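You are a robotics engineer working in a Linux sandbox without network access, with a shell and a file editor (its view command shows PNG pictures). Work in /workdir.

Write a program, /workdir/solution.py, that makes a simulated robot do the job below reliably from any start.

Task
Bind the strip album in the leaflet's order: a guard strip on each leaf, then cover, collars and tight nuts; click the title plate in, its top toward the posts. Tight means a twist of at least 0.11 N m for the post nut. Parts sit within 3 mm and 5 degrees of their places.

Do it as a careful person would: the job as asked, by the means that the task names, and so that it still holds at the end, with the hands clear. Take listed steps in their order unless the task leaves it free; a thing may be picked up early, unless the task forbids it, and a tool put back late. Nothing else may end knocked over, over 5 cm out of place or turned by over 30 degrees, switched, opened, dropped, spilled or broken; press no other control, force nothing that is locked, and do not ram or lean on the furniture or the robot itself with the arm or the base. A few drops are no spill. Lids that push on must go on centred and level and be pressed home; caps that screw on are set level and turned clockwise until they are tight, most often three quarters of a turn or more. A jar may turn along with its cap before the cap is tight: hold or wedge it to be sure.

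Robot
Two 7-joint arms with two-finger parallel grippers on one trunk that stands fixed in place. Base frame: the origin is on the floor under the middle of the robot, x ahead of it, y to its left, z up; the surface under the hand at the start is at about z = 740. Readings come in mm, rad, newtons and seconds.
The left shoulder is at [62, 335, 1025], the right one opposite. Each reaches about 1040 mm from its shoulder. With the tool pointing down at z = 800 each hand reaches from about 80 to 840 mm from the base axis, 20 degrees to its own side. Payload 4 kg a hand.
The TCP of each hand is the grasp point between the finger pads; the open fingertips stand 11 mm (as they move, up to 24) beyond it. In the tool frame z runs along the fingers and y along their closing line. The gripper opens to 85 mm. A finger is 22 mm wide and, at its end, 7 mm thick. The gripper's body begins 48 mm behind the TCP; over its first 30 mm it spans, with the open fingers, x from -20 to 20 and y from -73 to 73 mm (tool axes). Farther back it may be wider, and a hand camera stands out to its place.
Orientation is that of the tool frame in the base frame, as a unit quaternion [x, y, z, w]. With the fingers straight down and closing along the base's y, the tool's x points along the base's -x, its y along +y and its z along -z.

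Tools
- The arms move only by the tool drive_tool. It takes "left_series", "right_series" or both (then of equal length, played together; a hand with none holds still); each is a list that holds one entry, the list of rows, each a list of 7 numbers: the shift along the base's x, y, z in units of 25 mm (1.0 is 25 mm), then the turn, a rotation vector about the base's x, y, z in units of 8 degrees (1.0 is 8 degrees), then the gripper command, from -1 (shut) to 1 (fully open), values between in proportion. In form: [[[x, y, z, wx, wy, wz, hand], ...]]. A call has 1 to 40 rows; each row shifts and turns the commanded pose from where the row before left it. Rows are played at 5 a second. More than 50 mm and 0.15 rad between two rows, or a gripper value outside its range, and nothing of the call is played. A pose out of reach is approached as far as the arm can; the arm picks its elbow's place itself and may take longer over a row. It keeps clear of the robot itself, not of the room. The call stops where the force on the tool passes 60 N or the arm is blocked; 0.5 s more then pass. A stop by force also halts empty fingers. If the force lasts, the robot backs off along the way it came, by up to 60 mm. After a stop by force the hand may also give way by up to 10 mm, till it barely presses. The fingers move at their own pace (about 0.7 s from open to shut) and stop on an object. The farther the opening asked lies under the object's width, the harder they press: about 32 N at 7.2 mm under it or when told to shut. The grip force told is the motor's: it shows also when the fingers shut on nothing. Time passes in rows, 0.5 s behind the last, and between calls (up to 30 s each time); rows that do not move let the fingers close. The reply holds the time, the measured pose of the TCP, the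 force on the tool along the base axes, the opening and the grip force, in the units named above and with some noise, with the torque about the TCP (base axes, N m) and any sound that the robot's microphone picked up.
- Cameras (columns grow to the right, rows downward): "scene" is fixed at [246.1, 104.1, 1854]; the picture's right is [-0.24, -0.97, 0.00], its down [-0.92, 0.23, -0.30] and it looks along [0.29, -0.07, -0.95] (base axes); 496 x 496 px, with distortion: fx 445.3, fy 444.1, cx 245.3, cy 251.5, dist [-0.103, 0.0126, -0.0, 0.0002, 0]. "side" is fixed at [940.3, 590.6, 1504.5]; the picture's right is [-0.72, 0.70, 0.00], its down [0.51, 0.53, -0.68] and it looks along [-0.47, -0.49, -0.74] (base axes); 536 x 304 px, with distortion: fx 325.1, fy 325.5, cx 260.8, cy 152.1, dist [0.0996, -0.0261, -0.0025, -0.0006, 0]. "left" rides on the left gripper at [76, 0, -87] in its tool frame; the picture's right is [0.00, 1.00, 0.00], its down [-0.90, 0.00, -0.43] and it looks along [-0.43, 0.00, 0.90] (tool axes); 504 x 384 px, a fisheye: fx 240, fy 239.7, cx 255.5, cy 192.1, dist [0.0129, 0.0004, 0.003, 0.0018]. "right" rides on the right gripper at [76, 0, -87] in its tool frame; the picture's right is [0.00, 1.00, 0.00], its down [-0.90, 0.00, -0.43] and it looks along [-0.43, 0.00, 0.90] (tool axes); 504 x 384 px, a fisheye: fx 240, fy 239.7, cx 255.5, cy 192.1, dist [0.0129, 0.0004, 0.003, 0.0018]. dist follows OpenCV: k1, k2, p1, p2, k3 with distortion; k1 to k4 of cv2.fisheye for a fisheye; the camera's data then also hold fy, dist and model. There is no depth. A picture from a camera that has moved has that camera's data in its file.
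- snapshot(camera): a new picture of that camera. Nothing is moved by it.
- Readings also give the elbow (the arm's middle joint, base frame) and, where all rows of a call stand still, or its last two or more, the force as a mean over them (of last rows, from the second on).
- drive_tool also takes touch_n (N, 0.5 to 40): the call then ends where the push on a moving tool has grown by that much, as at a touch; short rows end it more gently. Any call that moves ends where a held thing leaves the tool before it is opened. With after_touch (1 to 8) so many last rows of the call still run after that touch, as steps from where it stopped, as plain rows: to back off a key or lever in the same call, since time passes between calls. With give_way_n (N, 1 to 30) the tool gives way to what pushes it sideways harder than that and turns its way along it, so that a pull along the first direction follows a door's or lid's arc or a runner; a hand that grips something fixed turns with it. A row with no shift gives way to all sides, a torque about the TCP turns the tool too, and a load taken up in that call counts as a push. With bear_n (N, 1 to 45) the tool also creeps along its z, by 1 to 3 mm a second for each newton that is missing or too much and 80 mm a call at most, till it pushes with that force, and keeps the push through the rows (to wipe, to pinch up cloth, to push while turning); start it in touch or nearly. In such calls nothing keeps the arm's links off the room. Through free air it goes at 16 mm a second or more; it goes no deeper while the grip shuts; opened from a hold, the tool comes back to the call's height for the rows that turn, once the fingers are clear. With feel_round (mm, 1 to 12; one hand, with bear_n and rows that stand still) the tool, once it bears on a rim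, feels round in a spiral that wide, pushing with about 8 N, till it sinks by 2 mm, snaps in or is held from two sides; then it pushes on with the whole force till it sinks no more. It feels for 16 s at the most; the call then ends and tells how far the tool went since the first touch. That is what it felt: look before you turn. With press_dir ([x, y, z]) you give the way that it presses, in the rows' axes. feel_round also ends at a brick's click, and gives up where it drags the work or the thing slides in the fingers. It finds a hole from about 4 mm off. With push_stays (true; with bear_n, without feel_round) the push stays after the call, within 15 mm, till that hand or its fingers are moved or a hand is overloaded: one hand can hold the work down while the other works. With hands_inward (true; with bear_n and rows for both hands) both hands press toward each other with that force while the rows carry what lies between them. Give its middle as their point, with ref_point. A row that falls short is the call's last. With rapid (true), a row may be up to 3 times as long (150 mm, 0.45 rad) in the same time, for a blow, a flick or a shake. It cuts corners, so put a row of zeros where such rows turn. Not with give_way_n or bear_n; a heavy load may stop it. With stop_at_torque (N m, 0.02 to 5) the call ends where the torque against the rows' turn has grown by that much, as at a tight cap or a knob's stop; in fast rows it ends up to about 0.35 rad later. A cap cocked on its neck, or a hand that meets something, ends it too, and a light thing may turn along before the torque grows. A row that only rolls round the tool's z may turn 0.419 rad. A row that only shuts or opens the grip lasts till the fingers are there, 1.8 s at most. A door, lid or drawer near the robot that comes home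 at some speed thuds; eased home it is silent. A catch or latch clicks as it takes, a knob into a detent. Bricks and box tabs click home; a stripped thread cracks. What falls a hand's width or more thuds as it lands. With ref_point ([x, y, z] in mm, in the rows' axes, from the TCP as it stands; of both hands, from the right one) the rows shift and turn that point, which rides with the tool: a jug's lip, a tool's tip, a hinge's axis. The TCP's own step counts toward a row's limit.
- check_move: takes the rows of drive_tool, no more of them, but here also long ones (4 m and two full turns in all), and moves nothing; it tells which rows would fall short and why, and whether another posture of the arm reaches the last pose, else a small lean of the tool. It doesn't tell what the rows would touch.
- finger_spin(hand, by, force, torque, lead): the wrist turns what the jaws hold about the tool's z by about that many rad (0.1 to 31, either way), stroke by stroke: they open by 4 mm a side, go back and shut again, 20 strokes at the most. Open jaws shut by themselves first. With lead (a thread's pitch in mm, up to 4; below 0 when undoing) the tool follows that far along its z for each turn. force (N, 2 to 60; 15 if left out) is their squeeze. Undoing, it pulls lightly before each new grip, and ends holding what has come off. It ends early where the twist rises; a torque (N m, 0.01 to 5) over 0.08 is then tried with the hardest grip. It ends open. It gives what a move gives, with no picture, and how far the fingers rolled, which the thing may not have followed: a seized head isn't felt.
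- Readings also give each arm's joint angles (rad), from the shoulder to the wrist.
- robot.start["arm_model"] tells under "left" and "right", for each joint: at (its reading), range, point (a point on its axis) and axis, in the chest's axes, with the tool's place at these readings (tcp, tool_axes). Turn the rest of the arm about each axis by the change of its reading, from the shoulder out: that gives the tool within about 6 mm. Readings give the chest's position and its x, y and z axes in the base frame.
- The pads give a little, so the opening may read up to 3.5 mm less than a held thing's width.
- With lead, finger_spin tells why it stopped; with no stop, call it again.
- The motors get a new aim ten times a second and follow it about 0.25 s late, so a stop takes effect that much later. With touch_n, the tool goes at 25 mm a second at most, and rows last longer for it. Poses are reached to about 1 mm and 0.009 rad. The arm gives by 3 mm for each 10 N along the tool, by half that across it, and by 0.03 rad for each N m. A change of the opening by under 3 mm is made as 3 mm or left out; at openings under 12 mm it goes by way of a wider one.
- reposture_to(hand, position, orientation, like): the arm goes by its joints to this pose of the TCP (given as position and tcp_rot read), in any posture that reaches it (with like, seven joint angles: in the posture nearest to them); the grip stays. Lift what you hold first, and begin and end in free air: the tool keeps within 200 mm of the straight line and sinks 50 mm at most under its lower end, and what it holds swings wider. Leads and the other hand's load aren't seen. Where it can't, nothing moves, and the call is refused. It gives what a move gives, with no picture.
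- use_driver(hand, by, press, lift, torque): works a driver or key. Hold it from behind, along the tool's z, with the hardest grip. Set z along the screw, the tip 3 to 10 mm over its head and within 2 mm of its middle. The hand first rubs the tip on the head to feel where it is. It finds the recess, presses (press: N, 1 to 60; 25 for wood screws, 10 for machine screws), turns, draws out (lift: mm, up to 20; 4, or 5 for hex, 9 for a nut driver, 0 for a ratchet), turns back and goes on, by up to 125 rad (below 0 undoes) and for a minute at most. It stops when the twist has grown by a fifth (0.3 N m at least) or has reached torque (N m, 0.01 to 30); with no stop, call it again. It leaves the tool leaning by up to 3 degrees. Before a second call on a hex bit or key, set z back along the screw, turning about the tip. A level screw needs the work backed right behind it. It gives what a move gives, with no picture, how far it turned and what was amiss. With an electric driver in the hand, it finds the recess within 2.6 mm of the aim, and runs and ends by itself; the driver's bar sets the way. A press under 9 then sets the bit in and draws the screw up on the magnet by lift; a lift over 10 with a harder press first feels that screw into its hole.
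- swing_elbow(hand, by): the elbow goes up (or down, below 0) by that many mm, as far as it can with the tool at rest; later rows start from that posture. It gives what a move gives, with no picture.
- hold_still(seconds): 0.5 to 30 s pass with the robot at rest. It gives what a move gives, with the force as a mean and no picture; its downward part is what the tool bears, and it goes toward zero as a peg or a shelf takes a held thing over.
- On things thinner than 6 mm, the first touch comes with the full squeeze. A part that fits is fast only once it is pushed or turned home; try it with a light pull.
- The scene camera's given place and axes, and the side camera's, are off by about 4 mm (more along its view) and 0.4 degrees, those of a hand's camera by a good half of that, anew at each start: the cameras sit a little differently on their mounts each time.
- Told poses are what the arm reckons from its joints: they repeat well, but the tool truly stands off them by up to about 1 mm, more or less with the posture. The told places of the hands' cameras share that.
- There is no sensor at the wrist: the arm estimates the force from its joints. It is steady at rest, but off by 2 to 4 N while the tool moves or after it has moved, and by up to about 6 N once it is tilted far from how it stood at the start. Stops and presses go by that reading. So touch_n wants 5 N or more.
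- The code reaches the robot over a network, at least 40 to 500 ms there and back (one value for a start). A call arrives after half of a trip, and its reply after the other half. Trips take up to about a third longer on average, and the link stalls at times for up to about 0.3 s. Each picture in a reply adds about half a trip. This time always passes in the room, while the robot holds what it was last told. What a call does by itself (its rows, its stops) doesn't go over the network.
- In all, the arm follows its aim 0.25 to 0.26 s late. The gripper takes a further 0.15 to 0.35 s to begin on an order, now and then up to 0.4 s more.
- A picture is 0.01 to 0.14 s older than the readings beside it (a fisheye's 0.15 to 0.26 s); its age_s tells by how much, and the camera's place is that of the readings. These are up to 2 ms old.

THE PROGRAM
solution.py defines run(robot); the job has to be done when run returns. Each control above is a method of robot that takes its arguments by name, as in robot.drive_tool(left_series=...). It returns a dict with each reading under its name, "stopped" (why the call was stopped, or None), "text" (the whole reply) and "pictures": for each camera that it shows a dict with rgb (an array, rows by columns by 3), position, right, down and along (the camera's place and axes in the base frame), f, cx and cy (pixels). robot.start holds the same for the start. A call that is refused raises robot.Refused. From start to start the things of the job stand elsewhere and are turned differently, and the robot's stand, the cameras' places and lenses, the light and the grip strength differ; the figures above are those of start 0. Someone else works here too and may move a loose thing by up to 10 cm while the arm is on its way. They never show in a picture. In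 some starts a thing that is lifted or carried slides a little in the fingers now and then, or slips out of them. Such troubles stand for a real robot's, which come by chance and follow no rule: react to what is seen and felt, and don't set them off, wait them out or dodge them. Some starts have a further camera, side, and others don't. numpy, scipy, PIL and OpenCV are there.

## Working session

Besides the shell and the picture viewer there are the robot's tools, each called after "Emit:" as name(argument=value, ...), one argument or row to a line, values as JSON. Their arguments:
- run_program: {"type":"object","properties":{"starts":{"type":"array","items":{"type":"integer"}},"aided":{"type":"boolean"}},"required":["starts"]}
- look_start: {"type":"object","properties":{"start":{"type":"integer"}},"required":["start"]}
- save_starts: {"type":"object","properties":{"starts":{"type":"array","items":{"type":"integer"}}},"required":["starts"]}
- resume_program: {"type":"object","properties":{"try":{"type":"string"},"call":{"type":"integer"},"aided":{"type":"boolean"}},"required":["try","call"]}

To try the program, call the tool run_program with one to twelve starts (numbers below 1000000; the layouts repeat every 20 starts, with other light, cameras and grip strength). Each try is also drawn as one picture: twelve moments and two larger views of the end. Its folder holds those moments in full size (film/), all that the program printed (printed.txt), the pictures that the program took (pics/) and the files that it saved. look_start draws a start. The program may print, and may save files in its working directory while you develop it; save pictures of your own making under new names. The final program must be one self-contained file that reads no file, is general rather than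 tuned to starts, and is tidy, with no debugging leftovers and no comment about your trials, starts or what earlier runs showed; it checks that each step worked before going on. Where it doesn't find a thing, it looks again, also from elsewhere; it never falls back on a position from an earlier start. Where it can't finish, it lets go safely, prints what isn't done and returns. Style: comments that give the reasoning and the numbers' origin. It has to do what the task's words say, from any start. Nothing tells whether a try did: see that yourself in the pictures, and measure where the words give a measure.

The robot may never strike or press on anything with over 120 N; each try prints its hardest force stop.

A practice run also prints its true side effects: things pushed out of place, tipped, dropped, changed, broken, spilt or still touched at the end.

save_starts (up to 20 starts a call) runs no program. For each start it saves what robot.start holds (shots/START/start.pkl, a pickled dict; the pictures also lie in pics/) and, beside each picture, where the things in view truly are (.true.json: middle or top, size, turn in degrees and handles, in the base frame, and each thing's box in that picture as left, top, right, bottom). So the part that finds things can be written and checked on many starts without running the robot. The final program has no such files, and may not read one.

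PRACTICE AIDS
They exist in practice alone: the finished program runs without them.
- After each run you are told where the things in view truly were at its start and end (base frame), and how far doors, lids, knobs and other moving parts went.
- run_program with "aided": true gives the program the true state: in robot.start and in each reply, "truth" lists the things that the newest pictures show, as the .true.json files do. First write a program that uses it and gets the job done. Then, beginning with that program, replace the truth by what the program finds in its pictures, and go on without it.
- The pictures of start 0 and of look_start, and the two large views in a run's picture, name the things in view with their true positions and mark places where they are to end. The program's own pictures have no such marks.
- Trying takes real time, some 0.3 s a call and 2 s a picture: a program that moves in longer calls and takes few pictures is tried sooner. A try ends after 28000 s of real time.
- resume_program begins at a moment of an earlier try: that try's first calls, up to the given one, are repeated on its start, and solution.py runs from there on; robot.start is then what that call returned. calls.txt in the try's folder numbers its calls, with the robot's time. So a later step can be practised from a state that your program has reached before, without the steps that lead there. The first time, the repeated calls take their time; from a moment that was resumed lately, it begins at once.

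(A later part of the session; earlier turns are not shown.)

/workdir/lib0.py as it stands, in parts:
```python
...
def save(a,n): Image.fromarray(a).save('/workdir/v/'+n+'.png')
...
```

Emit:
run_program(
  starts=[260,261,262,263,264,265,266,267,268,269,270,271],
)

```text
start 260: the program ran to its end; ended at 1122 s after 550 calls; force stops 0; side effects: none; picture: runs/055_start260/film.png
truly, at the start (base frame, mm): album back board middle [584.0, -2.0, 773.0], turned -173.0 degrees; yellow album leaf middle [595.0, -171.0, 753.0], turned -75.0 degrees; guard strip middle [416.0, 369.0, 752.0], turned -90.0 degrees; blue album leaf middle [431.0, 165.0, 753.0], turned -97.0 degrees; guard strip middle [461.0, 368.0, 752.0], turned -90.0 degrees; red album leaf middle [511.0, -194.0, 753.0], turned -75.0 degrees; guard strip middle [506.0, 368.0, 752.0], turned -90.0 degrees; green album leaf middle [604.0, 143.0, 753.0], turned -97.0 degrees; guard strip middle [551.0, 368.0, 752.0], turned -90.0 degrees; orange album leaf middle [427.0, -216.0, 753.0], turned -75.0 degrees; guard strip middle [596.0, 368.0, 752.0], turned -90.0 degrees; purple album leaf middle [517.0, 154.0, 753.0], turned -97.0 degrees; guard strip middle [641.0, 367.0, 752.0], turned -90.0 degrees; album cover middle [483.0, -409.0, 753.0], turned -117.0 degrees; post collar middle [682.0, -136.0, 743.0], turned 67.0 degrees; post collar middle [674.0, 175.0, 743.0], turned -48.0 degrees
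truly, at the end (base frame, mm): album back board middle [587.0, -2.0, 773.0], turned -173.0 degrees; yellow album leaf middle [587.0, -2.0, 751.0], turned -173.0 degrees; guard strip middle [590.0, -21.0, 752.0], turned -173.0 degrees; blue album leaf middle [587.0, -2.0, 757.0], turned -173.0 degrees; guard strip middle [589.0, -21.0, 758.0], turned -173.0 degrees; red album leaf middle [587.0, -1.0, 763.0], turned -173.0 degrees; guard strip middle [589.0, -21.0, 764.0], turned -173.0 degrees; green album leaf middle [586.0, -1.0, 769.0], turned -173.0 degrees; guard strip middle [589.0, -21.0, 770.0], turned -173.0 degrees; orange album leaf middle [587.0, -2.0, 775.0], turned -173.0 degrees; guard strip middle [589.0, -22.0, 776.0], turned -173.0 degrees; purple album leaf middle [587.0, -2.0, 781.0], turned -173.0 degrees; album cover middle [587.0, -2.0, 788.0], turned -173.0 degrees; post collar middle [540.0, -28.0, 794.0], turned 125.0 degrees; title plate middle [586.0, 7.0, 792.0], turned -173.0 degrees; post nut middle [639.0, -16.0, 804.0], turned -165.0 degrees
The album is bound, the title plate is clicked in and both nuts are tight.

start 261: the program ran to its end; ended at 1197 s after 588 calls; force stops 0; side effects: none; picture: runs/055_start261/film.png
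truly, at the start (base frame, mm): album back board middle [490.0, -70.0, 773.0], turned -119.0 degrees; yellow album leaf middle [684.0, -258.0, 753.0], turned -89.0 degrees; guard strip middle [449.0, 303.0, 752.0], turned -90.0 degrees; blue album leaf middle [502.0, 124.0, 753.0], turned -104.0 degrees; guard strip middle [494.0, 303.0, 752.0], turned -90.0 degrees; red album leaf middle [597.0, -261.0, 753.0], turned -89.0 degrees; guard strip middle [539.0, 303.0, 752.0], turned -90.0 degrees; green album leaf middle [671.0, 83.0, 753.0], turned -104.0 degrees; guard strip middle [584.0, 303.0, 752.0], turned -90.0 degrees; orange album leaf middle [510.0, -263.0, 753.0], turned -89.0 degrees; guard strip middle [629.0, 303.0, 752.0], turned -90.0 degrees; purple album leaf middle [586.0, 103.0, 753.0], turned -104.0 degrees; guard strip middle [674.0, 303.0, 752.0], turned -90.0 degrees; album cover middle [498.0, -459.0, 753.0], turned -105.0 degrees; post collar middle [353.0, 279.0, 743.0], turned -127.0 degrees; post collar middle [639.0, -25.0, 743.0], turned -99.0 degrees
truly, at the end (base frame, mm): album back board middle [490.0, -74.0, 773.0], turned -120.0 degrees; yellow album leaf middle [489.0, -74.0, 751.0], turned -120.0 degrees; guard strip middle [506.0, -84.0, 770.0], turned -120.0 degrees; blue album leaf middle [490.0, -74.0, 757.0], turned -120.0 degrees; guard strip middle [506.0, -84.0, 758.0], turned -120.0 degrees; red album leaf middle [489.0, -74.0, 763.0], turned -120.0 degrees; guard strip middle [507.0, -84.0, 752.0], turned -120.0 degrees; green album leaf middle [489.0, -74.0, 769.0], turned -120.0 degrees; guard strip middle [507.0, -84.0, 764.0], turned -120.0 degrees; orange album leaf middle [489.0, -74.0, 775.0], turned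 -120.0 degrees; guard strip middle [506.0, -84.0, 776.0], turned -120.0 degrees; purple album leaf middle [489.0, -74.0, 781.0], turned -120.0 degrees; guard strip middle [506.0, -84.0, 782.0], turned -120.0 degrees; album cover middle [489.0, -74.0, 788.0], turned -120.0 degrees; post collar middle [482.0, -128.0, 794.0], turned -144.0 degrees; title plate middle [481.0, -70.0, 792.0], turned -119.0 degrees
The album is bound, the title plate is clicked in and both nuts are tight.

start 262: the program ran to its end; ended at 1209 s after 590 calls; force stops 0; side effects: none; picture: runs/055_start262/film.png
truly, at the start (base frame, mm): album back board middle [576.0, -25.0, 773.0], turned 178.0 degrees; yellow album leaf middle [593.0, -152.0, 753.0], turned -89.0 degrees; guard strip middle [410.0, 420.0, 752.0], turned -87.0 degrees; blue album leaf middle [483.0, 124.0, 753.0], turned -91.0 degrees; guard strip middle [455.0, 423.0, 752.0], turned -87.0 degrees; red album leaf middle [506.0, -154.0, 753.0], turned -89.0 degrees; guard strip middle [499.0, 425.0, 752.0], turned -87.0 degrees; green album leaf middle [657.0, 122.0, 753.0], turned -91.0 degrees; guard strip middle [544.0, 427.0, 752.0], turned -87.0 degrees; orange album leaf middle [419.0, -156.0, 753.0], turned -89.0 degrees; guard strip middle [589.0, 429.0, 752.0], turned -87.0 degrees; purple album leaf middle [570.0, 123.0, 753.0], turned -91.0 degrees; guard strip middle [634.0, 432.0, 752.0], turned -87.0 degrees; album cover middle [563.0, -373.0, 753.0], turned -78.0 degrees; post collar middle [449.0, 284.0, 743.0], turned 10.0 degrees; post collar middle [470.0, 5.0, 743.0], turned 28.0 degrees
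truly, at the end (base frame, mm): album back board middle [575.0, -26.0, 773.0], turned 176.0 degrees; yellow album leaf middle [574.0, -26.0, 751.0], turned 176.0 degrees; guard strip middle [574.0, -45.0, 758.0], turned 176.0 degrees; blue album leaf middle [574.0, -26.0, 757.0], turned 175.0 degrees; guard strip middle [574.0, -45.0, 752.0], turned 176.0 degrees; red album leaf middle [575.0, -26.0, 763.0], turned 175.0 degrees; guard strip middle [574.0, -45.0, 770.0], turned 176.0 degrees; green album leaf middle [575.0, -26.0, 769.0], turned 176.0 degrees; guard strip middle [574.0, -45.0, 782.0], turned 175.0 degrees; orange album leaf middle [575.0, -26.0, 775.0], turned 176.0 degrees; guard strip middle [574.0, -45.0, 764.0], turned 176.0 degrees; purple album leaf middle [575.0, -25.0, 781.0], turned 175.0 degrees; album cover middle [575.0, -25.0, 788.0], turned 175.0 degrees; post collar middle [524.0, -41.0, 794.0], turned -99.0 degrees; post collar middle [623.0, -49.0, 794.0], turned -39.0 degrees; title plate middle [575.0, -16.0, 792.0], turned 175.0 degrees
Once more: the guard strip is not in the fingers.
Once more: the nut is not in the fingers.
The album is bound, the title plate is clicked in and both nuts are tight.

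start 263: the program ran to its end; ended at 1347 s after 589 calls; force stops 0; side effects: none; picture: runs/055_start263/film.png
truly, at the start (base frame, mm): album back board middle [475.0, -8.0, 773.0], turned -88.0 degrees; yellow album leaf middle [520.0, -202.0, 753.0], turned -93.0 degrees; guard strip middle [276.0, 360.0, 752.0], turned -96.0 degrees; blue album leaf middle [342.0, 158.0, 753.0], turned -86.0 degrees; guard strip middle [321.0, 355.0, 752.0], turned -96.0 degrees; red album leaf middle [433.0, -198.0, 753.0], turned -93.0 degrees; guard strip middle [366.0, 351.0, 752.0], turned -96.0 degrees; green album leaf middle [516.0, 172.0, 753.0], turned -86.0 degrees; guard strip middle [411.0, 346.0, 752.0], turned -96.0 degrees; orange album leaf middle [346.0, -194.0, 753.0], turned -93.0 degrees; guard strip middle [455.0, 342.0, 752.0], turned -96.0 degrees; purple album leaf middle [429.0, 165.0, 753.0], turned -86.0 degrees; guard strip middle [500.0, 338.0, 752.0], turned -96.0 degrees; album cover middle [613.0, -330.0, 753.0], turned -90.0 degrees; post collar middle [286.0, -179.0, 743.0], turned -173.0 degrees; post collar middle [263.0, -303.0, 743.0], turned -43.0 degrees
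truly, at the end (base frame, mm): album back board middle [481.0, -4.0, 773.0], turned -98.0 degrees; yellow album leaf middle [481.0, -5.0, 751.0], turned -98.0 degrees; guard strip middle [500.0, -8.0, 782.0], turned 83.0 degrees; blue album leaf middle [481.0, -4.0, 757.0], turned -98.0 degrees; guard strip middle [500.0, -8.0, 752.0], turned 82.0 degrees; red album leaf middle [481.0, -4.0, 763.0], turned -98.0 degrees; guard strip middle [500.0, -8.0, 776.0], turned 83.0 degrees; green album leaf middle [480.0, -5.0, 769.0], turned -97.0 degrees; guard strip middle [500.0, -8.0, 770.0], turned 83.0 degrees; orange album leaf middle [481.0, -5.0, 775.0], turned -97.0 degrees; guard strip middle [500.0, -7.0, 764.0], turned 83.0 degrees; purple album leaf middle [481.0, -5.0, 781.0], turned -97.0 degrees; guard strip middle [501.0, -7.0, 758.0], turned 82.0 degrees; album cover middle [481.0, -5.0, 788.0], turned -97.0 degrees; post collar middle [494.0, -56.0, 794.0], turned 145.0 degrees; title plate middle [472.0, -4.0, 792.0], turned -98.0 degrees
Once more: the guard strip is not in the fingers.
The album is bound, the title plate is clicked in and both nuts are tight.

start 264: the program ran to its end; ended at 1201 s after 576 calls; force stops 0; side effects: none; picture: runs/055_start264/film.png
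truly, at the start (base frame, mm): album back board middle [534.0, 25.0, 773.0], turned -105.0 degrees; yellow album leaf middle [513.0, -155.0, 753.0], turned -98.0 degrees; guard strip middle [370.0, 399.0, 752.0], turned -90.0 degrees; blue album leaf middle [393.0, 205.0, 753.0], turned -87.0 degrees; guard strip middle [415.0, 399.0, 752.0], turned -90.0 degrees; red album leaf middle [427.0, -142.0, 753.0], turned -98.0 degrees; guard strip middle [460.0, 399.0, 752.0], turned -90.0 degrees; green album leaf middle [567.0, 214.0, 753.0], turned -87.0 degrees; guard strip middle [505.0, 399.0, 752.0], turned -90.0 degrees; orange album leaf middle [341.0, -129.0, 753.0], turned -98.0 degrees; guard strip middle [550.0, 399.0, 752.0], turned -90.0 degrees; purple album leaf middle [480.0, 209.0, 753.0], turned -87.0 degrees; guard strip middle [595.0, 400.0, 752.0], turned -90.0 degrees; album cover middle [642.0, -377.0, 753.0], turned -114.0 degrees; post collar middle [624.0, 33.0, 743.0], turned 175.0 degrees; post collar middle [374.0, 47.0, 743.0], turned 146.0 degrees
truly, at the end (base frame, mm): album back board middle [526.0, 39.0, 773.0], turned -120.0 degrees; yellow album leaf middle [527.0, 39.0, 751.0], turned -120.0 degrees; guard strip middle [544.0, 29.0, 752.0], turned -120.0 degrees; blue album leaf middle [526.0, 39.0, 757.0], turned -120.0 degrees; guard strip middle [544.0, 29.0, 758.0], turned -120.0 degrees; red album leaf middle [526.0, 39.0, 763.0], turned -120.0 degrees; guard strip middle [544.0, 29.0, 770.0], turned -120.0 degrees; green album leaf middle [526.0, 39.0, 769.0], turned -120.0 degrees; guard strip middle [544.0, 29.0, 782.0], turned -120.0 degrees; orange album leaf middle [527.0, 39.0, 775.0], turned -120.0 degrees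; guard strip middle [543.0, 29.0, 764.0], turned -120.0 degrees; purple album leaf middle [527.0, 39.0, 781.0], turned -120.0 degrees; guard strip middle [544.0, 29.0, 776.0], turned -120.0 degrees; album cover middle [526.0, 39.0, 788.0], turned -120.0 degrees; post collar middle [519.0, -14.0, 794.0], turned 148.0 degrees; title plate middle [519.0, 44.0, 792.0], turned -120.0 degrees
Once more: the collar is not in the fingers.
Once more: the nut has shifted in the fingers.
The album is bound, the title plate is clicked in and both nuts are tight.

start 265: the program ran to its end; ended at 1354 s after 556 calls; force stops 0; side effects: none; picture: runs/055_start265/film.png
truly, at the start (base frame, mm): album back board middle [440.0, 29.0, 773.0], turned -91.0 degrees; yellow album leaf middle [461.0, -137.0, 753.0], turned -85.0 degrees; guard strip middle [403.0, 428.0, 752.0], turned -99.0 degrees; blue album leaf middle [301.0, 220.0, 753.0], turned -94.0 degrees; guard strip middle [448.0, 420.0, 752.0], turned -99.0 degrees; red album leaf middle [374.0, -144.0, 753.0], turned -85.0 degrees; guard strip middle [492.0, 413.0, 752.0], turned -99.0 degrees; green album leaf middle [475.0, 208.0, 753.0], turned -94.0 degrees; guard strip middle [537.0, 405.0, 752.0], turned -99.0 degrees; orange album leaf middle [287.0, -151.0, 753.0], turned -85.0 degrees; guard strip middle [581.0, 398.0, 752.0], turned -99.0 degrees; purple album leaf middle [388.0, 214.0, 753.0], turned -94.0 degrees; guard strip middle [625.0, 391.0, 752.0], turned -99.0 degrees; album cover middle [527.0, -376.0, 753.0], turned -104.0 degrees; post collar middle [379.0, 13.0, 743.0], turned -112.0 degrees; title plate middle [444.0, -355.0, 754.0], turned -104.0 degrees
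truly, at the end (base frame, mm): album back board middle [446.0, 22.0, 773.0], turned -111.0 degrees; yellow album leaf middle [446.0, 22.0, 751.0], turned -111.0 degrees; guard strip middle [465.0, 15.0, 752.0], turned 69.0 degrees; blue album leaf middle [447.0, 22.0, 757.0], turned -111.0 degrees; guard strip middle [465.0, 15.0, 764.0], turned 69.0 degrees; red album leaf middle [447.0, 22.0, 763.0], turned -111.0 degrees; guard strip middle [465.0, 14.0, 782.0], turned 69.0 degrees; green album leaf middle [446.0, 22.0, 769.0], turned -111.0 degrees; guard strip middle [465.0, 15.0, 758.0], turned 69.0 degrees; orange album leaf middle [447.0, 21.0, 775.0], turned -111.0 degrees; guard strip middle [465.0, 15.0, 770.0], turned 69.0 degrees; purple album leaf middle [447.0, 21.0, 781.0], turned -111.0 degrees; guard strip middle [465.0, 15.0, 776.0], turned 69.0 degrees; album cover middle [447.0, 22.0, 788.0], turned -111.0 degrees; post collar middle [483.0, 62.0, 794.0], turned 179.0 degrees; post collar middle [447.0, -31.0, 794.0], turned 62.0 degrees
The album is bound, the title plate is clicked in and both nuts are tight.

start 266: the program ran to its end; ended at 1128 s after 541 calls; force stops 0; side effects: none; picture: runs/055_start266/film.png
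truly, at the start (base frame, mm): album back board middle [603.0, 26.0, 773.0], turned 77.0 degrees; yellow album leaf middle [645.0, -158.0, 753.0], turned -89.0 degrees; guard strip middle [509.0, 420.0, 752.0], turned -100.0 degrees; blue album leaf middle [501.0, 201.0, 753.0], turned -91.0 degrees; guard strip middle [553.0, 412.0, 752.0], turned -100.0 degrees; red album leaf middle [558.0, -159.0, 753.0], turned -89.0 degrees; guard strip middle [597.0, 404.0, 752.0], turned -100.0 degrees; green album leaf middle [675.0, 198.0, 753.0], turned -91.0 degrees; guard strip middle [642.0, 397.0, 752.0], turned -100.0 degrees; orange album leaf middle [471.0, -161.0, 753.0], turned -89.0 degrees; guard strip middle [686.0, 389.0, 752.0], turned -100.0 degrees; purple album leaf middle [588.0, 200.0, 753.0], turned -91.0 degrees; guard strip middle [730.0, 381.0, 752.0], turned -100.0 degrees; album cover middle [743.0, -349.0, 753.0], turned -117.0 degrees; post collar middle [585.0, -261.0, 743.0], turned -155.0 degrees; post collar middle [435.0, 202.0, 743.0], turned -135.0 degrees
truly, at the end (base frame, mm): album back board middle [597.0, 21.0, 773.0], turned 75.0 degrees; yellow album leaf middle [596.0, 21.0, 751.0], turned 75.0 degrees; guard strip middle [577.0, 26.0, 764.0], turned -105.0 degrees; blue album leaf middle [596.0, 21.0, 757.0], turned 75.0 degrees; guard strip middle [578.0, 26.0, 758.0], turned -105.0 degrees; red album leaf middle [596.0, 21.0, 763.0], turned 75.0 degrees; guard strip middle [577.0, 26.0, 752.0], turned -105.0 degrees; green album leaf middle [597.0, 21.0, 769.0], turned 75.0 degrees; guard strip middle [577.0, 26.0, 770.0], turned -105.0 degrees; orange album leaf middle [596.0, 21.0, 775.0], turned 75.0 degrees;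 guard strip middle [577.0, 26.0, 776.0], turned -105.0 degrees; purple album leaf middle [596.0, 21.0, 781.0], turned 75.0 degrees; guard strip middle [577.0, 26.0, 782.0], turned -105.0 degrees; album cover middle [597.0, 22.0, 788.0], turned 76.0 degrees; post collar middle [565.0, -21.0, 794.0], turned -162.0 degrees; post collar middle [590.0, 74.0, 794.0], turned -121.0 degrees
The album is bound, the title plate is clicked in and both nuts are tight.

start 267: the program ran to its end; ended at 1110 s after 540 calls; force stops 0; side effects: none; picture: runs/055_start267/film.png
truly, at the start (base frame, mm): album back board middle [488.0, 12.0, 773.0], turned -86.0 degrees; yellow album leaf middle [571.0, -163.0, 753.0], turned -85.0 degrees; guard strip middle [405.0, 367.0, 752.0], turned -76.0 degrees; blue album leaf middle [336.0, 187.0, 753.0], turned -82.0 degrees; guard strip middle [448.0, 378.0, 752.0], turned -76.0 degrees; red album leaf middle [484.0, -170.0, 753.0], turned -85.0 degrees; guard strip middle [492.0, 388.0, 752.0], turned -76.0 degrees; green album leaf middle [508.0, 211.0, 753.0], turned -82.0 degrees; guard strip middle [536.0, 399.0, 752.0], turned -76.0 degrees; orange album leaf middle [398.0, -178.0, 753.0], turned -85.0 degrees; guard strip middle [579.0, 410.0, 752.0], turned -76.0 degrees; purple album leaf middle [422.0, 199.0, 753.0], turned -82.0 degrees; guard strip middle [623.0, 420.0, 752.0], turned -76.0 degrees; album cover middle [566.0, -357.0, 753.0], turned -62.0 degrees; post collar middle [568.0, 77.0, 743.0], turned -11.0 degrees; post collar middle [398.0, 25.0, 743.0], turned 30.0 degrees
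truly, at the end (base frame, mm): album back board middle [489.0, 10.0, 773.0], turned -89.0 degrees; yellow album leaf middle [489.0, 10.0, 751.0], turned -90.0 degrees; guard strip middle [508.0, 10.0, 764.0], turned -90.0 degrees; blue album leaf middle [488.0, 9.0, 757.0], turned -89.0 degrees; guard strip middle [508.0, 9.0, 776.0], turned -89.0 degrees; red album leaf middle [489.0, 10.0, 763.0], turned -90.0 degrees; guard strip middle [509.0, 10.0, 782.0], turned -89.0 degrees; green album leaf middle [488.0, 9.0, 769.0], turned -90.0 degrees; guard strip middle [508.0, 10.0, 770.0], turned -89.0 degrees; orange album leaf middle [489.0, 9.0, 775.0], turned -89.0 degrees; guard strip middle [508.0, 10.0, 752.0], turned -90.0 degrees; purple album leaf middle [489.0, 9.0, 781.0], turned -89.0 degrees; guard strip middle [509.0, 10.0, 758.0], turned -89.0 degrees; album cover middle [489.0, 9.0, 788.0], turned -89.0 degrees; post collar middle [509.0, -40.0, 794.0], turned 6.0 degrees; post collar middle [508.0, 59.0, 794.0], turned 60.0 degrees
The album is bound, the title plate is clicked in and both nuts are tight.

start 268: the program ran to its end; ended at 1244 s after 610 calls; force stops 0; side effects: none; picture: runs/055_start268/film.png
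truly, at the start (base frame, mm): album back board middle [566.0, 12.0, 773.0], turned -19.0 degrees; yellow album leaf middle [600.0, -134.0, 753.0], turned -79.0 degrees; guard strip middle [421.0, 396.0, 752.0], turned -82.0 degrees; blue album leaf middle [495.0, 199.0, 753.0], turned -93.0 degrees; guard strip middle [466.0, 402.0, 752.0], turned -82.0 degrees; red album leaf middle [514.0, -151.0, 753.0], turned -79.0 degrees; guard strip middle [510.0, 408.0, 752.0], turned -82.0 degrees; green album leaf middle [669.0, 190.0, 753.0], turned -93.0 degrees; guard strip middle [555.0, 414.0, 752.0], turned -82.0 degrees; orange album leaf middle [429.0, -168.0, 753.0], turned -79.0 degrees; guard strip middle [599.0, 420.0, 752.0], turned -82.0 degrees; purple album leaf middle [582.0, 194.0, 753.0], turned -93.0 degrees; guard strip middle [644.0, 426.0, 752.0], turned -82.0 degrees; album cover middle [772.0, -293.0, 753.0], turned -99.0 degrees; post collar middle [582.0, 100.0, 743.0], turned 121.0 degrees; post collar middle [415.0, 4.0, 743.0], turned -52.0 degrees
truly, at the end (base frame, mm): album back board middle [561.0, 11.0, 773.0], turned -19.0 degrees; yellow album leaf middle [561.0, 11.0, 751.0], turned -18.0 degrees; guard strip middle [567.0, 30.0, 752.0], turned -18.0 degrees; blue album leaf middle [561.0, 11.0, 757.0], turned -18.0 degrees; guard strip middle [566.0, 30.0, 770.0], turned -19.0 degrees; red album leaf middle [561.0, 11.0, 763.0], turned -18.0 degrees; guard strip middle [567.0, 30.0, 758.0], turned -18.0 degrees; green album leaf middle [560.0, 11.0, 769.0], turned -19.0 degrees; guard strip middle [567.0, 30.0, 776.0], turned -19.0 degrees; orange album leaf middle [560.0, 11.0, 775.0], turned -18.0 degrees; guard strip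 middle [567.0, 30.0, 764.0], turned -18.0 degrees; purple album leaf middle [561.0, 11.0, 781.0], turned -19.0 degrees; guard strip middle [567.0, 30.0, 782.0], turned -19.0 degrees; album cover middle [560.0, 11.0, 788.0], turned -19.0 degrees; post collar middle [614.0, 14.0, 794.0], turned 71.0 degrees; post collar middle [520.0, 46.0, 794.0], turned -99.0 degrees
Once more: the green leaf is not in the fingers.
Once more: the cover is not in the fingers.
Once more: the cover is not in the fingers.
The album is bound, the title plate is clicked in and both nuts are tight.

start 269: the program ran to its end; ended at 1062 s after 541 calls; force stops 0; side effects: none; picture: runs/055_start269/film.png
truly, at the start (base frame, mm): album back board middle [466.0, 61.0, 773.0], turned -94.0 degrees; yellow album leaf middle [566.0, -108.0, 753.0], turned -86.0 degrees; guard strip middle [323.0, 468.0, 752.0], turned -90.0 degrees; blue album leaf middle [417.0, 263.0, 753.0], turned -93.0 degrees; guard strip middle [368.0, 468.0, 752.0], turned -90.0 degrees; red album leaf middle [479.0, -114.0, 753.0], turned -86.0 degrees; guard strip middle [413.0, 468.0, 752.0], turned -90.0 degrees; green album leaf middle [591.0, 255.0, 753.0], turned -93.0 degrees; guard strip middle [458.0, 469.0, 752.0], turned -90.0 degrees; orange album leaf middle [393.0, -120.0, 753.0], turned -86.0 degrees; guard strip middle [503.0, 469.0, 752.0], turned -90.0 degrees; purple album leaf middle [504.0, 259.0, 753.0], turned -93.0 degrees; guard strip middle [548.0, 469.0, 752.0], turned -90.0 degrees; album cover middle [546.0, -299.0, 753.0], turned -104.0 degrees; post collar middle [325.0, 153.0, 743.0], turned 120.0 degrees; post collar middle [355.0, 34.0, 743.0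], turned 171.0 degrees
truly, at the end (base frame, mm): album back board middle [477.0, 63.0, 773.0], turned -113.0 degrees; yellow album leaf middle [477.0, 63.0, 751.0], turned -113.0 degrees; guard strip middle [495.0, 55.0, 764.0], turned -112.0 degrees; blue album leaf middle [477.0, 63.0, 757.0], turned -112.0 degrees; guard strip middle [495.0, 55.0, 752.0], turned -113.0 degrees; red album leaf middle [476.0, 63.0, 763.0], turned -112.0 degrees; guard strip middle [495.0, 56.0, 758.0], turned -112.0 degrees; green album leaf middle [477.0, 63.0, 769.0], turned -112.0 degrees; guard strip middle [495.0, 55.0, 770.0], turned -112.0 degrees; orange album leaf middle [477.0, 63.0, 775.0], turned -112.0 degrees; guard strip middle [495.0, 56.0, 782.0], turned -112.0 degrees; purple album leaf middle [477.0, 63.0, 781.0], turned -112.0 degrees; guard strip middle [495.0, 56.0, 776.0], turned -112.0 degrees; album cover middle [477.0, 64.0, 788.0], turned -112.0 degrees; post collar middle [476.0, 10.0, 794.0], turned 133.0 degrees; post collar middle [514.0, 102.0, 794.0], turned -138.0 degrees
The album is bound, the title plate is clicked in and both nuts are tight.

start 270: the program ran to its end; ended at 1162 s after 581 calls; force stops 0; side effects: none; picture: runs/055_start270/film.png
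truly, at the start (base frame, mm): album back board middle [455.0, 30.0, 773.0], turned -90.0 degrees; yellow album leaf middle [506.0, -139.0, 753.0], turned -81.0 degrees; guard strip middle [251.0, 413.0, 752.0], turned -89.0 degrees; blue album leaf middle [290.0, 225.0, 753.0], turned -99.0 degrees; guard strip middle [296.0, 414.0, 752.0], turned -89.0 degrees; red album leaf middle [420.0, -152.0, 753.0], turned -81.0 degrees; guard strip middle [341.0, 415.0, 752.0], turned -89.0 degrees; green album leaf middle [462.0, 197.0, 753.0], turned -99.0 degrees; guard strip middle [386.0, 416.0, 752.0], turned -89.0 degrees; orange album leaf middle [334.0, -165.0, 753.0], turned -81.0 degrees; guard strip middle [431.0, 417.0, 752.0], turned -89.0 degrees; purple album leaf middle [376.0, 211.0, 753.0], turned -99.0 degrees; guard strip middle [476.0, 418.0, 752.0], turned -89.0 degrees; album cover middle [470.0, -350.0, 753.0], turned -107.0 degrees; post collar middle [307.0, -12.0, 743.0], turned -109.0 degrees; post collar middle [263.0, -176.0, 743.0], turned 111.0 degrees
truly, at the end (base frame, mm): album back board middle [452.0, 45.0, 773.0], turned -93.0 degrees; yellow album leaf middle [452.0, 46.0, 751.0], turned -93.0 degrees; guard strip middle [472.0, 45.0, 782.0], turned -93.0 degrees; blue album leaf middle [452.0, 45.0, 757.0], turned -93.0 degrees; guard strip middle [473.0, 45.0, 752.0], turned -93.0 degrees; red album leaf middle [452.0, 46.0, 763.0], turned -93.0 degrees; guard strip middle [472.0, 44.0, 758.0], turned -93.0 degrees; green album leaf middle [453.0, 46.0, 769.0], turned -93.0 degrees; guard strip middle [472.0, 45.0, 770.0], turned -93.0 degrees; orange album leaf middle [452.0, 46.0, 775.0], turned -93.0 degrees; guard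 strip middle [472.0, 45.0, 776.0], turned -93.0 degrees; purple album leaf middle [452.0, 46.0, 781.0], turned -93.0 degrees; guard strip middle [472.0, 45.0, 764.0], turned -93.0 degrees; album cover middle [452.0, 46.0, 788.0], turned -93.0 degrees; post collar middle [469.0, -6.0, 794.0], turned -174.0 degrees; post collar middle [475.0, 94.0, 794.0], turned 51.0 degrees
Once more: the collar is not in the fingers.
The album is bound, the title plate is clicked in and both nuts are tight.

start 271: the program ran to its end; ended at 1118 s after 558 calls; force stops 0; side effects: none; picture: runs/055_start271/film.png
truly, at the start (base frame, mm): album back board middle [403.0, 18.0, 773.0], turned 92.0 degrees; yellow album leaf middle [616.0, -152.0, 753.0], turned -90.0 degrees; guard strip middle [466.0, 400.0, 752.0], turned -94.0 degrees; blue album leaf middle [440.0, 229.0, 753.0], turned -93.0 degrees; guard strip middle [511.0, 397.0, 752.0], turned -94.0 degrees; red album leaf middle [529.0, -152.0, 753.0], turned -90.0 degrees; guard strip middle [556.0, 394.0, 752.0], turned -94.0 degrees; green album leaf middle [614.0, 220.0, 753.0], turned -93.0 degrees; guard strip middle [601.0, 391.0, 752.0], turned -94.0 degrees; orange album leaf middle [442.0, -153.0, 753.0], turned -90.0 degrees; guard strip middle [646.0, 388.0, 752.0], turned -94.0 degrees; purple album leaf middle [527.0, 224.0, 753.0], turned -93.0 degrees; guard strip middle [691.0, 385.0, 752.0], turned -94.0 degrees; album cover middle [466.0, -360.0, 753.0], turned -104.0 degrees; post collar middle [537.0, 90.0, 743.0], turned 97.0 degrees; post collar middle [615.0, 80.0, 743.0], turned -99.0 degrees
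truly, at the end (base frame, mm): album back board middle [406.0, 15.0, 773.0], turned 54.0 degrees; yellow album leaf middle [406.0, 16.0, 751.0], turned 54.0 degrees; guard strip middle [390.0, 27.0, 776.0], turned -126.0 degrees; blue album leaf middle [406.0, 16.0, 757.0], turned 54.0 degrees; guard strip middle [389.0, 27.0, 752.0], turned -126.0 degrees; red album leaf middle [406.0, 14.0, 763.0], turned 54.0 degrees; guard strip middle [390.0, 27.0, 770.0], turned -126.0 degrees; green album leaf middle [406.0, 15.0, 769.0], turned 54.0 degrees; guard strip middle [390.0, 27.0, 758.0], turned -126.0 degrees; orange album leaf middle [406.0, 15.0, 775.0], turned 54.0 degrees; guard strip middle [390.0, 26.0, 764.0], turned -126.0 degrees; purple album leaf middle [406.0, 15.0, 781.0], turned 54.0 degrees; guard strip middle [390.0, 26.0, 782.0], turned -126.0 degrees; album cover middle [406.0, 15.0, 788.0], turned 55.0 degrees; post collar middle [361.0, -14.0, 794.0], turned 95.0 degrees; post collar middle [419.0, 67.0, 794.0], turned -93.0 degrees
The album is bound, the title plate is clicked in and both nuts are tight.
```

```bash
cd /workdir && python ends.py 055 && cat ends.py && ls runs/055_start271 runs/055_start271/film
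```

```text
import sys,glob
from dev import *
ims=[]
for d in sorted(glob.glob(f'runs/{sys.argv[1]}_start*')):
    fs=sorted(glob.glob(d+'/pics/*.png'),key=lambda f:int(f.split('/')[-1].split('_')[0]))
    im=cv2.imread(fs[-1])[...,::-1]; im=cv2.resize(im,(504,384))[60:280,70:440].copy()
    cv2.putText(im,d.split('start')[1],(4,14),0,0.5,(0,0,255),1); ims.append(im)
while len(ims)%4: ims.append(ims[0]*0)
save(np.vstack([np.hstack(ims[i:i+4]) for i in range(0,len(ims),4)]),'s')
runs/055_start271:
calls.txt
film
film.png
pics
printed.txt
solution.py

runs/055_start271/film:
00_0s.png
01_38s.png
02_95s.png
03_150s.png
04_214s.png
05_270s.png
06_373s.png
07_468s.png
08_650s.png
09_884s.png
10_984s.png
11_1118s.png
```

View /workdir/v/s.png

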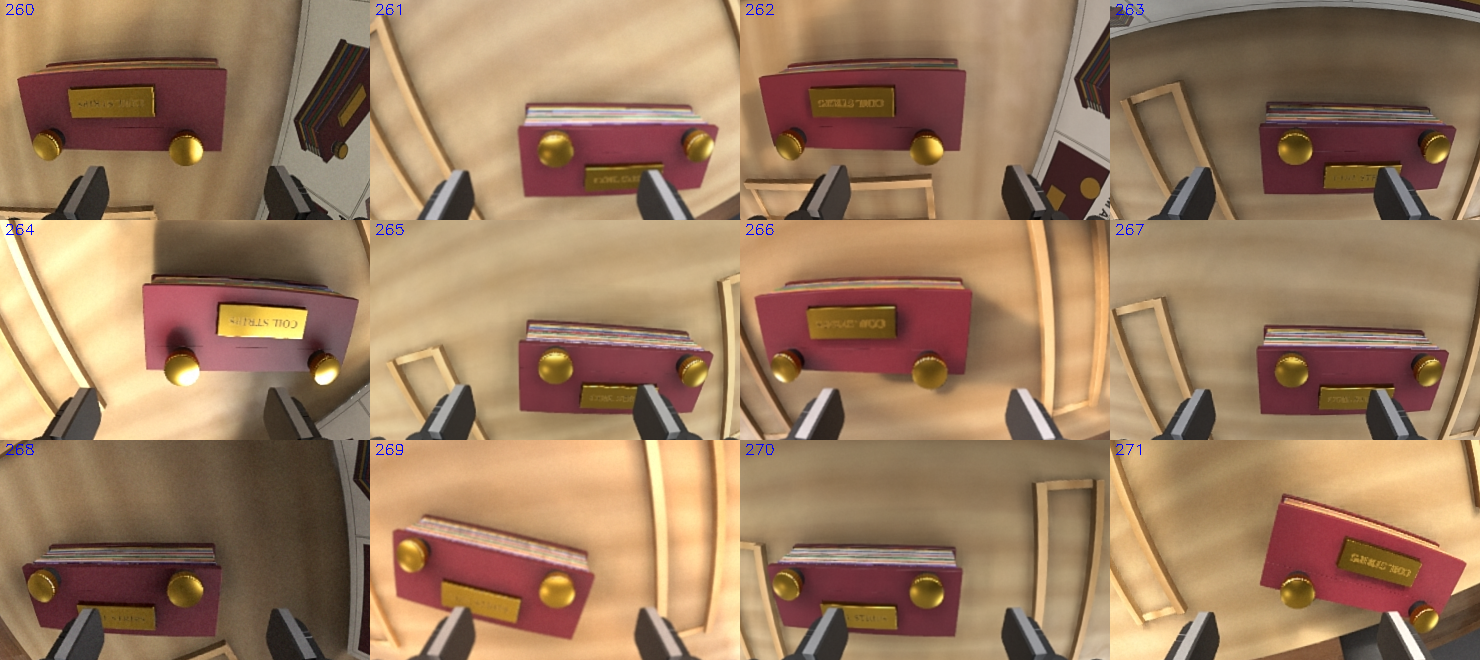

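```bash
cd /workdir && head -c 600 runs/055_start271/calls.txt; echo; for d in runs/055_start*; do echo $d snaps: $(grep -c -i "snap\b\|click" $d/calls.txt) $(grep -n '"touch_n": 30\|touch_n=30\|touch_n.: 30\|touch_n.: 40\|touch_n=40' $d/calls.txt | cut -c1-60 | tr '\n' '|'); done; ls runs/055_start271/pics | tail -70 | grep png | tr '\n' ' '; cmp solution.py runs/055_start271/solution.py && echo same
```

```text
1 6.2 s drive_tool
2 14.5 s drive_tool
3 15.5 s drive_tool
4 15.6 s snapshot
5 18.0 s drive_tool
6 18.1 s snapshot
7 20.5 s drive_tool
8 20.5 s snapshot
9 24.6 s drive_tool
10 28.9 s drive_tool
11 29.0 s snapshot
12 31.4 s drive_tool
13 31.4 s snapshot
14 33.9 s drive_tool
15 33.9 s snapshot
16 37.9 s drive_tool
17 38.0 s snapshot
18 69.3 s drive_tool
19 69.4 s snapshot
20 73.6 s drive_tool
21 73.7 s snapshot
22 77.7 s drive_tool
23 77.8 s snapshot
24 81.8 s drive_tool
25 81.8 s snapshot
26 85.9 s drive_tool
27 85.9 s snapshot
28 90.6 s drive_tool
29 95.0 s drive_tool
30 95.1 s snapshot
31 99.
runs/055_start260 snaps: 0
runs/055_start261 snaps: 0
runs/055_start262 snaps: 0
runs/055_start263 snaps: 0
runs/055_start264 snaps: 0
runs/055_start265 snaps: 0
runs/055_start266 snaps: 0
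runs/055_start267 snaps: 0
runs/055_start268 snaps: 0
runs/055_start269 snaps: 0
runs/055_start270 snaps: 0
runs/055_start271 snaps: 0
391_left.png 393_left.png 395_scene.png 397_left.png 399_left.png 404_left.png 406_left.png 409_left.png 415_left.png 417_left.png 419_left.png 425_left.png 427_left.png 430_left.png 436_left.png 439_right.png 441_right.png 445_right.png 448_right.png 450_right.png 459_right.png 512_right.png 514_right.png 516_right.png 518_right.png 520_right.png 522_right.png 524_right.png 529_left.png 531_left.png 535_left.png 537_left.png 539_left.png 549_left.png 606_left.png same
```

View /workdir/runs/055_start271/film.png

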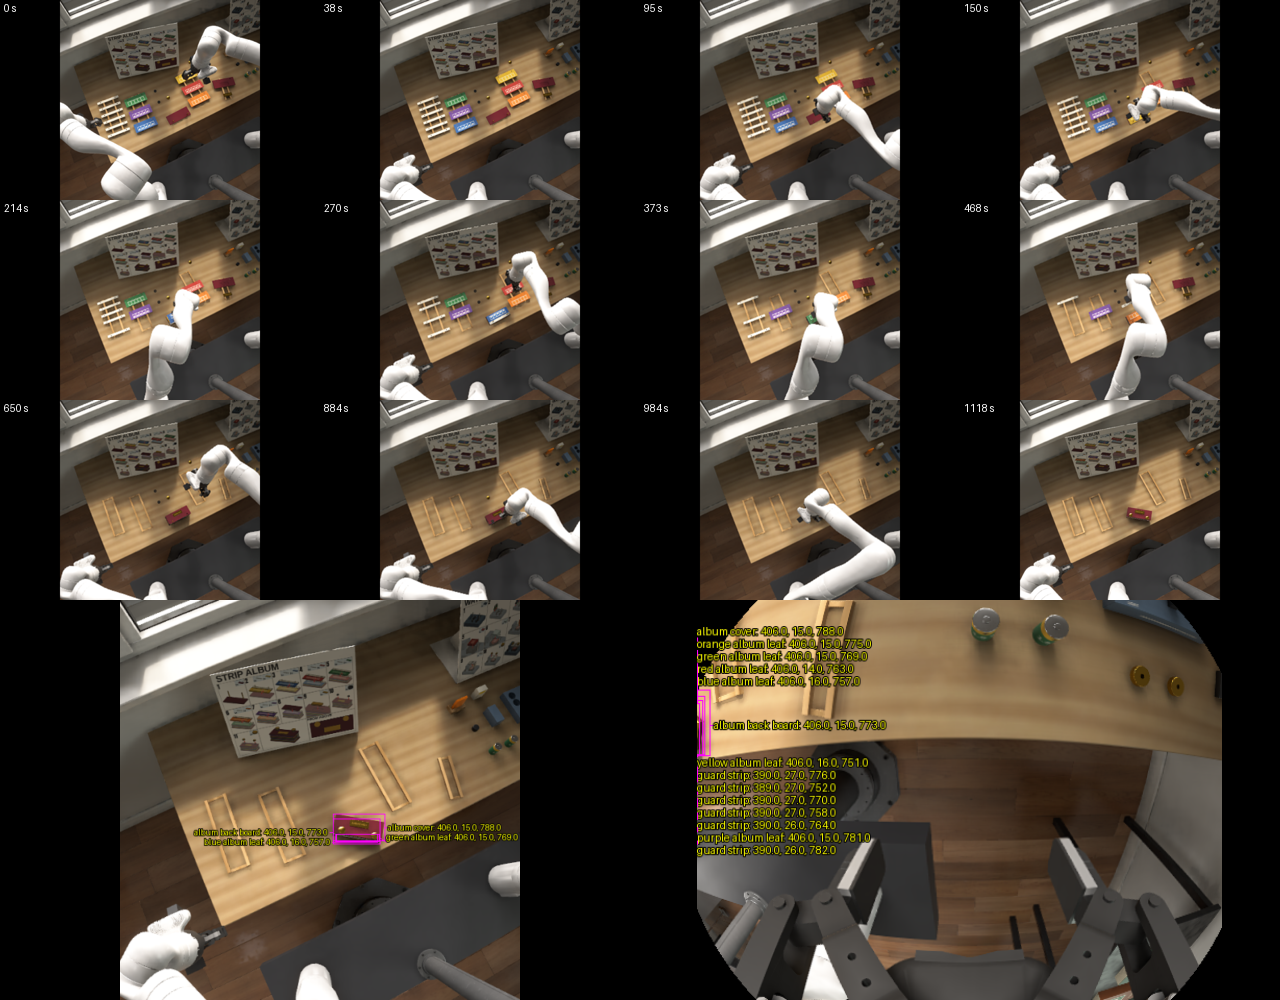

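```bash
cd /workdir && cat > titles.py <<'EOF'
import sys,glob
from dev import *
ims=[]
for d in sorted(glob.glob(f'runs/{sys.argv[1]}_start*')):
    fs=sorted(glob.glob(d+'/pics/*.png'),key=lambda f:int(f.split('/')[-1].split('_')[0]))
    sc=[i for i,f in enumerate(fs) if 'scene' in f and int(f.split('/')[-1].split('_')[0])>300]
    f=fs[sc[0]-7]
    n0=int(f.split('/')[-1].split('_')[0]); n1=int(fs[sc[0]-6].split('/')[-1].split('_')[0])
    print(d[-3:],n0,n1)
    im=cv2.imread(f)[...,::-1]; im=cv2.resize(im,(504,384))[40:260,130:380]
    im=cv2.resize(im,None,fx=1.6,fy=1.6,interpolation=cv2.INTER_CUBIC).copy()
    cv2.putText(im,d.split('start')[1],(4,14),0,0.5,(0,0,255),1); ims.append(im)
save(np.vstack([np.hstack(ims[i:i+4]) for i in range(0,len(ims),4)]),'s')
EOF
python titles.py 055
```

```text
260 375 383
261 412 420
262 386 392
263 413 421
264 374 382
265 395 401
266 375 382
267 372 378
268 434 440
269 369 375
270 395 401
271 374 382
```

View /workdir/v/s.png

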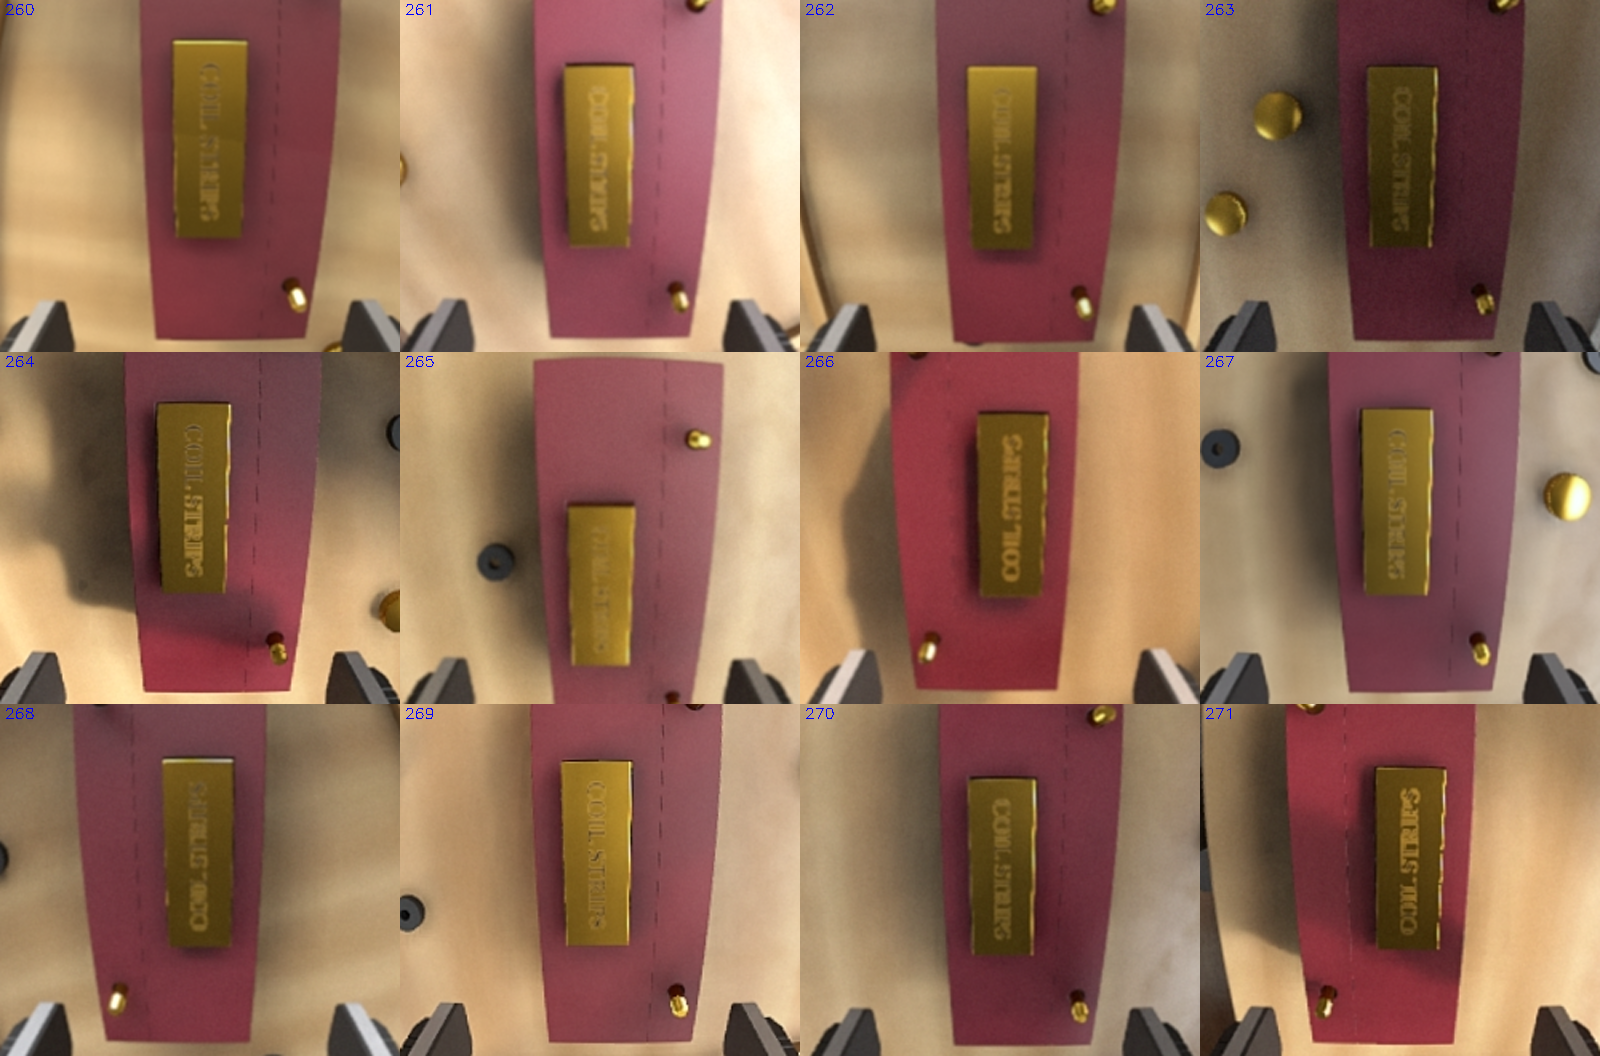

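```bash
cd /workdir && cat > t_265.py <<'EOF'
import glob
from dev import *
d='runs/055_start265'
fs=sorted(glob.glob(d+'/pics/*.png'),key=lambda f:int(f.split('/')[-1].split('_')[0]))
num=lambda f:int(f.split('/')[-1].split('_')[0])
sel=[f for f in fs if 389<=num(f)<=395 or (425<=num(f)<=480 and 'scene' not in f)][:20]
ims=[]
for f in sel:
    im=cv2.resize(cv2.imread(f)[...,::-1],(504,384))[50:290,120:390]
    im=cv2.resize(im,None,fx=1.3,fy=1.3,interpolation=cv2.INTER_CUBIC).copy()
    cv2.putText(im,str(num(f)),(4,14),0,0.5,(0,0,255),1); ims.append(im)
while len(ims)%5: ims.append(ims[0]*0)
save(np.vstack([np.hstack(ims[i:i+5]) for i in range(0,len(ims),5)]),'s')
EOF
python t_265.py; grep -c "" solution.py; grep -n "print(" solution.py; grep -n -i "earlier\|tried\|debug\|TODO\b" solution.py | grep -v "self.todo\|job.todo"; awk 'length>135' solution.py | wc -l
```

```text
1987
1642:            print(f"Once more: {trouble}.")
1728:            print(f"Shifting the board: {trouble}.")
1977:                print(f"While clearing away: {trouble}.")
1984:        print("The album is bound, the title plate is clicked in and both nuts are tight.")
1986:        print(f"Stopped: {trouble}. Not done: {', '.join(kind.name for kind, _ in job.todo)}.")
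0
```

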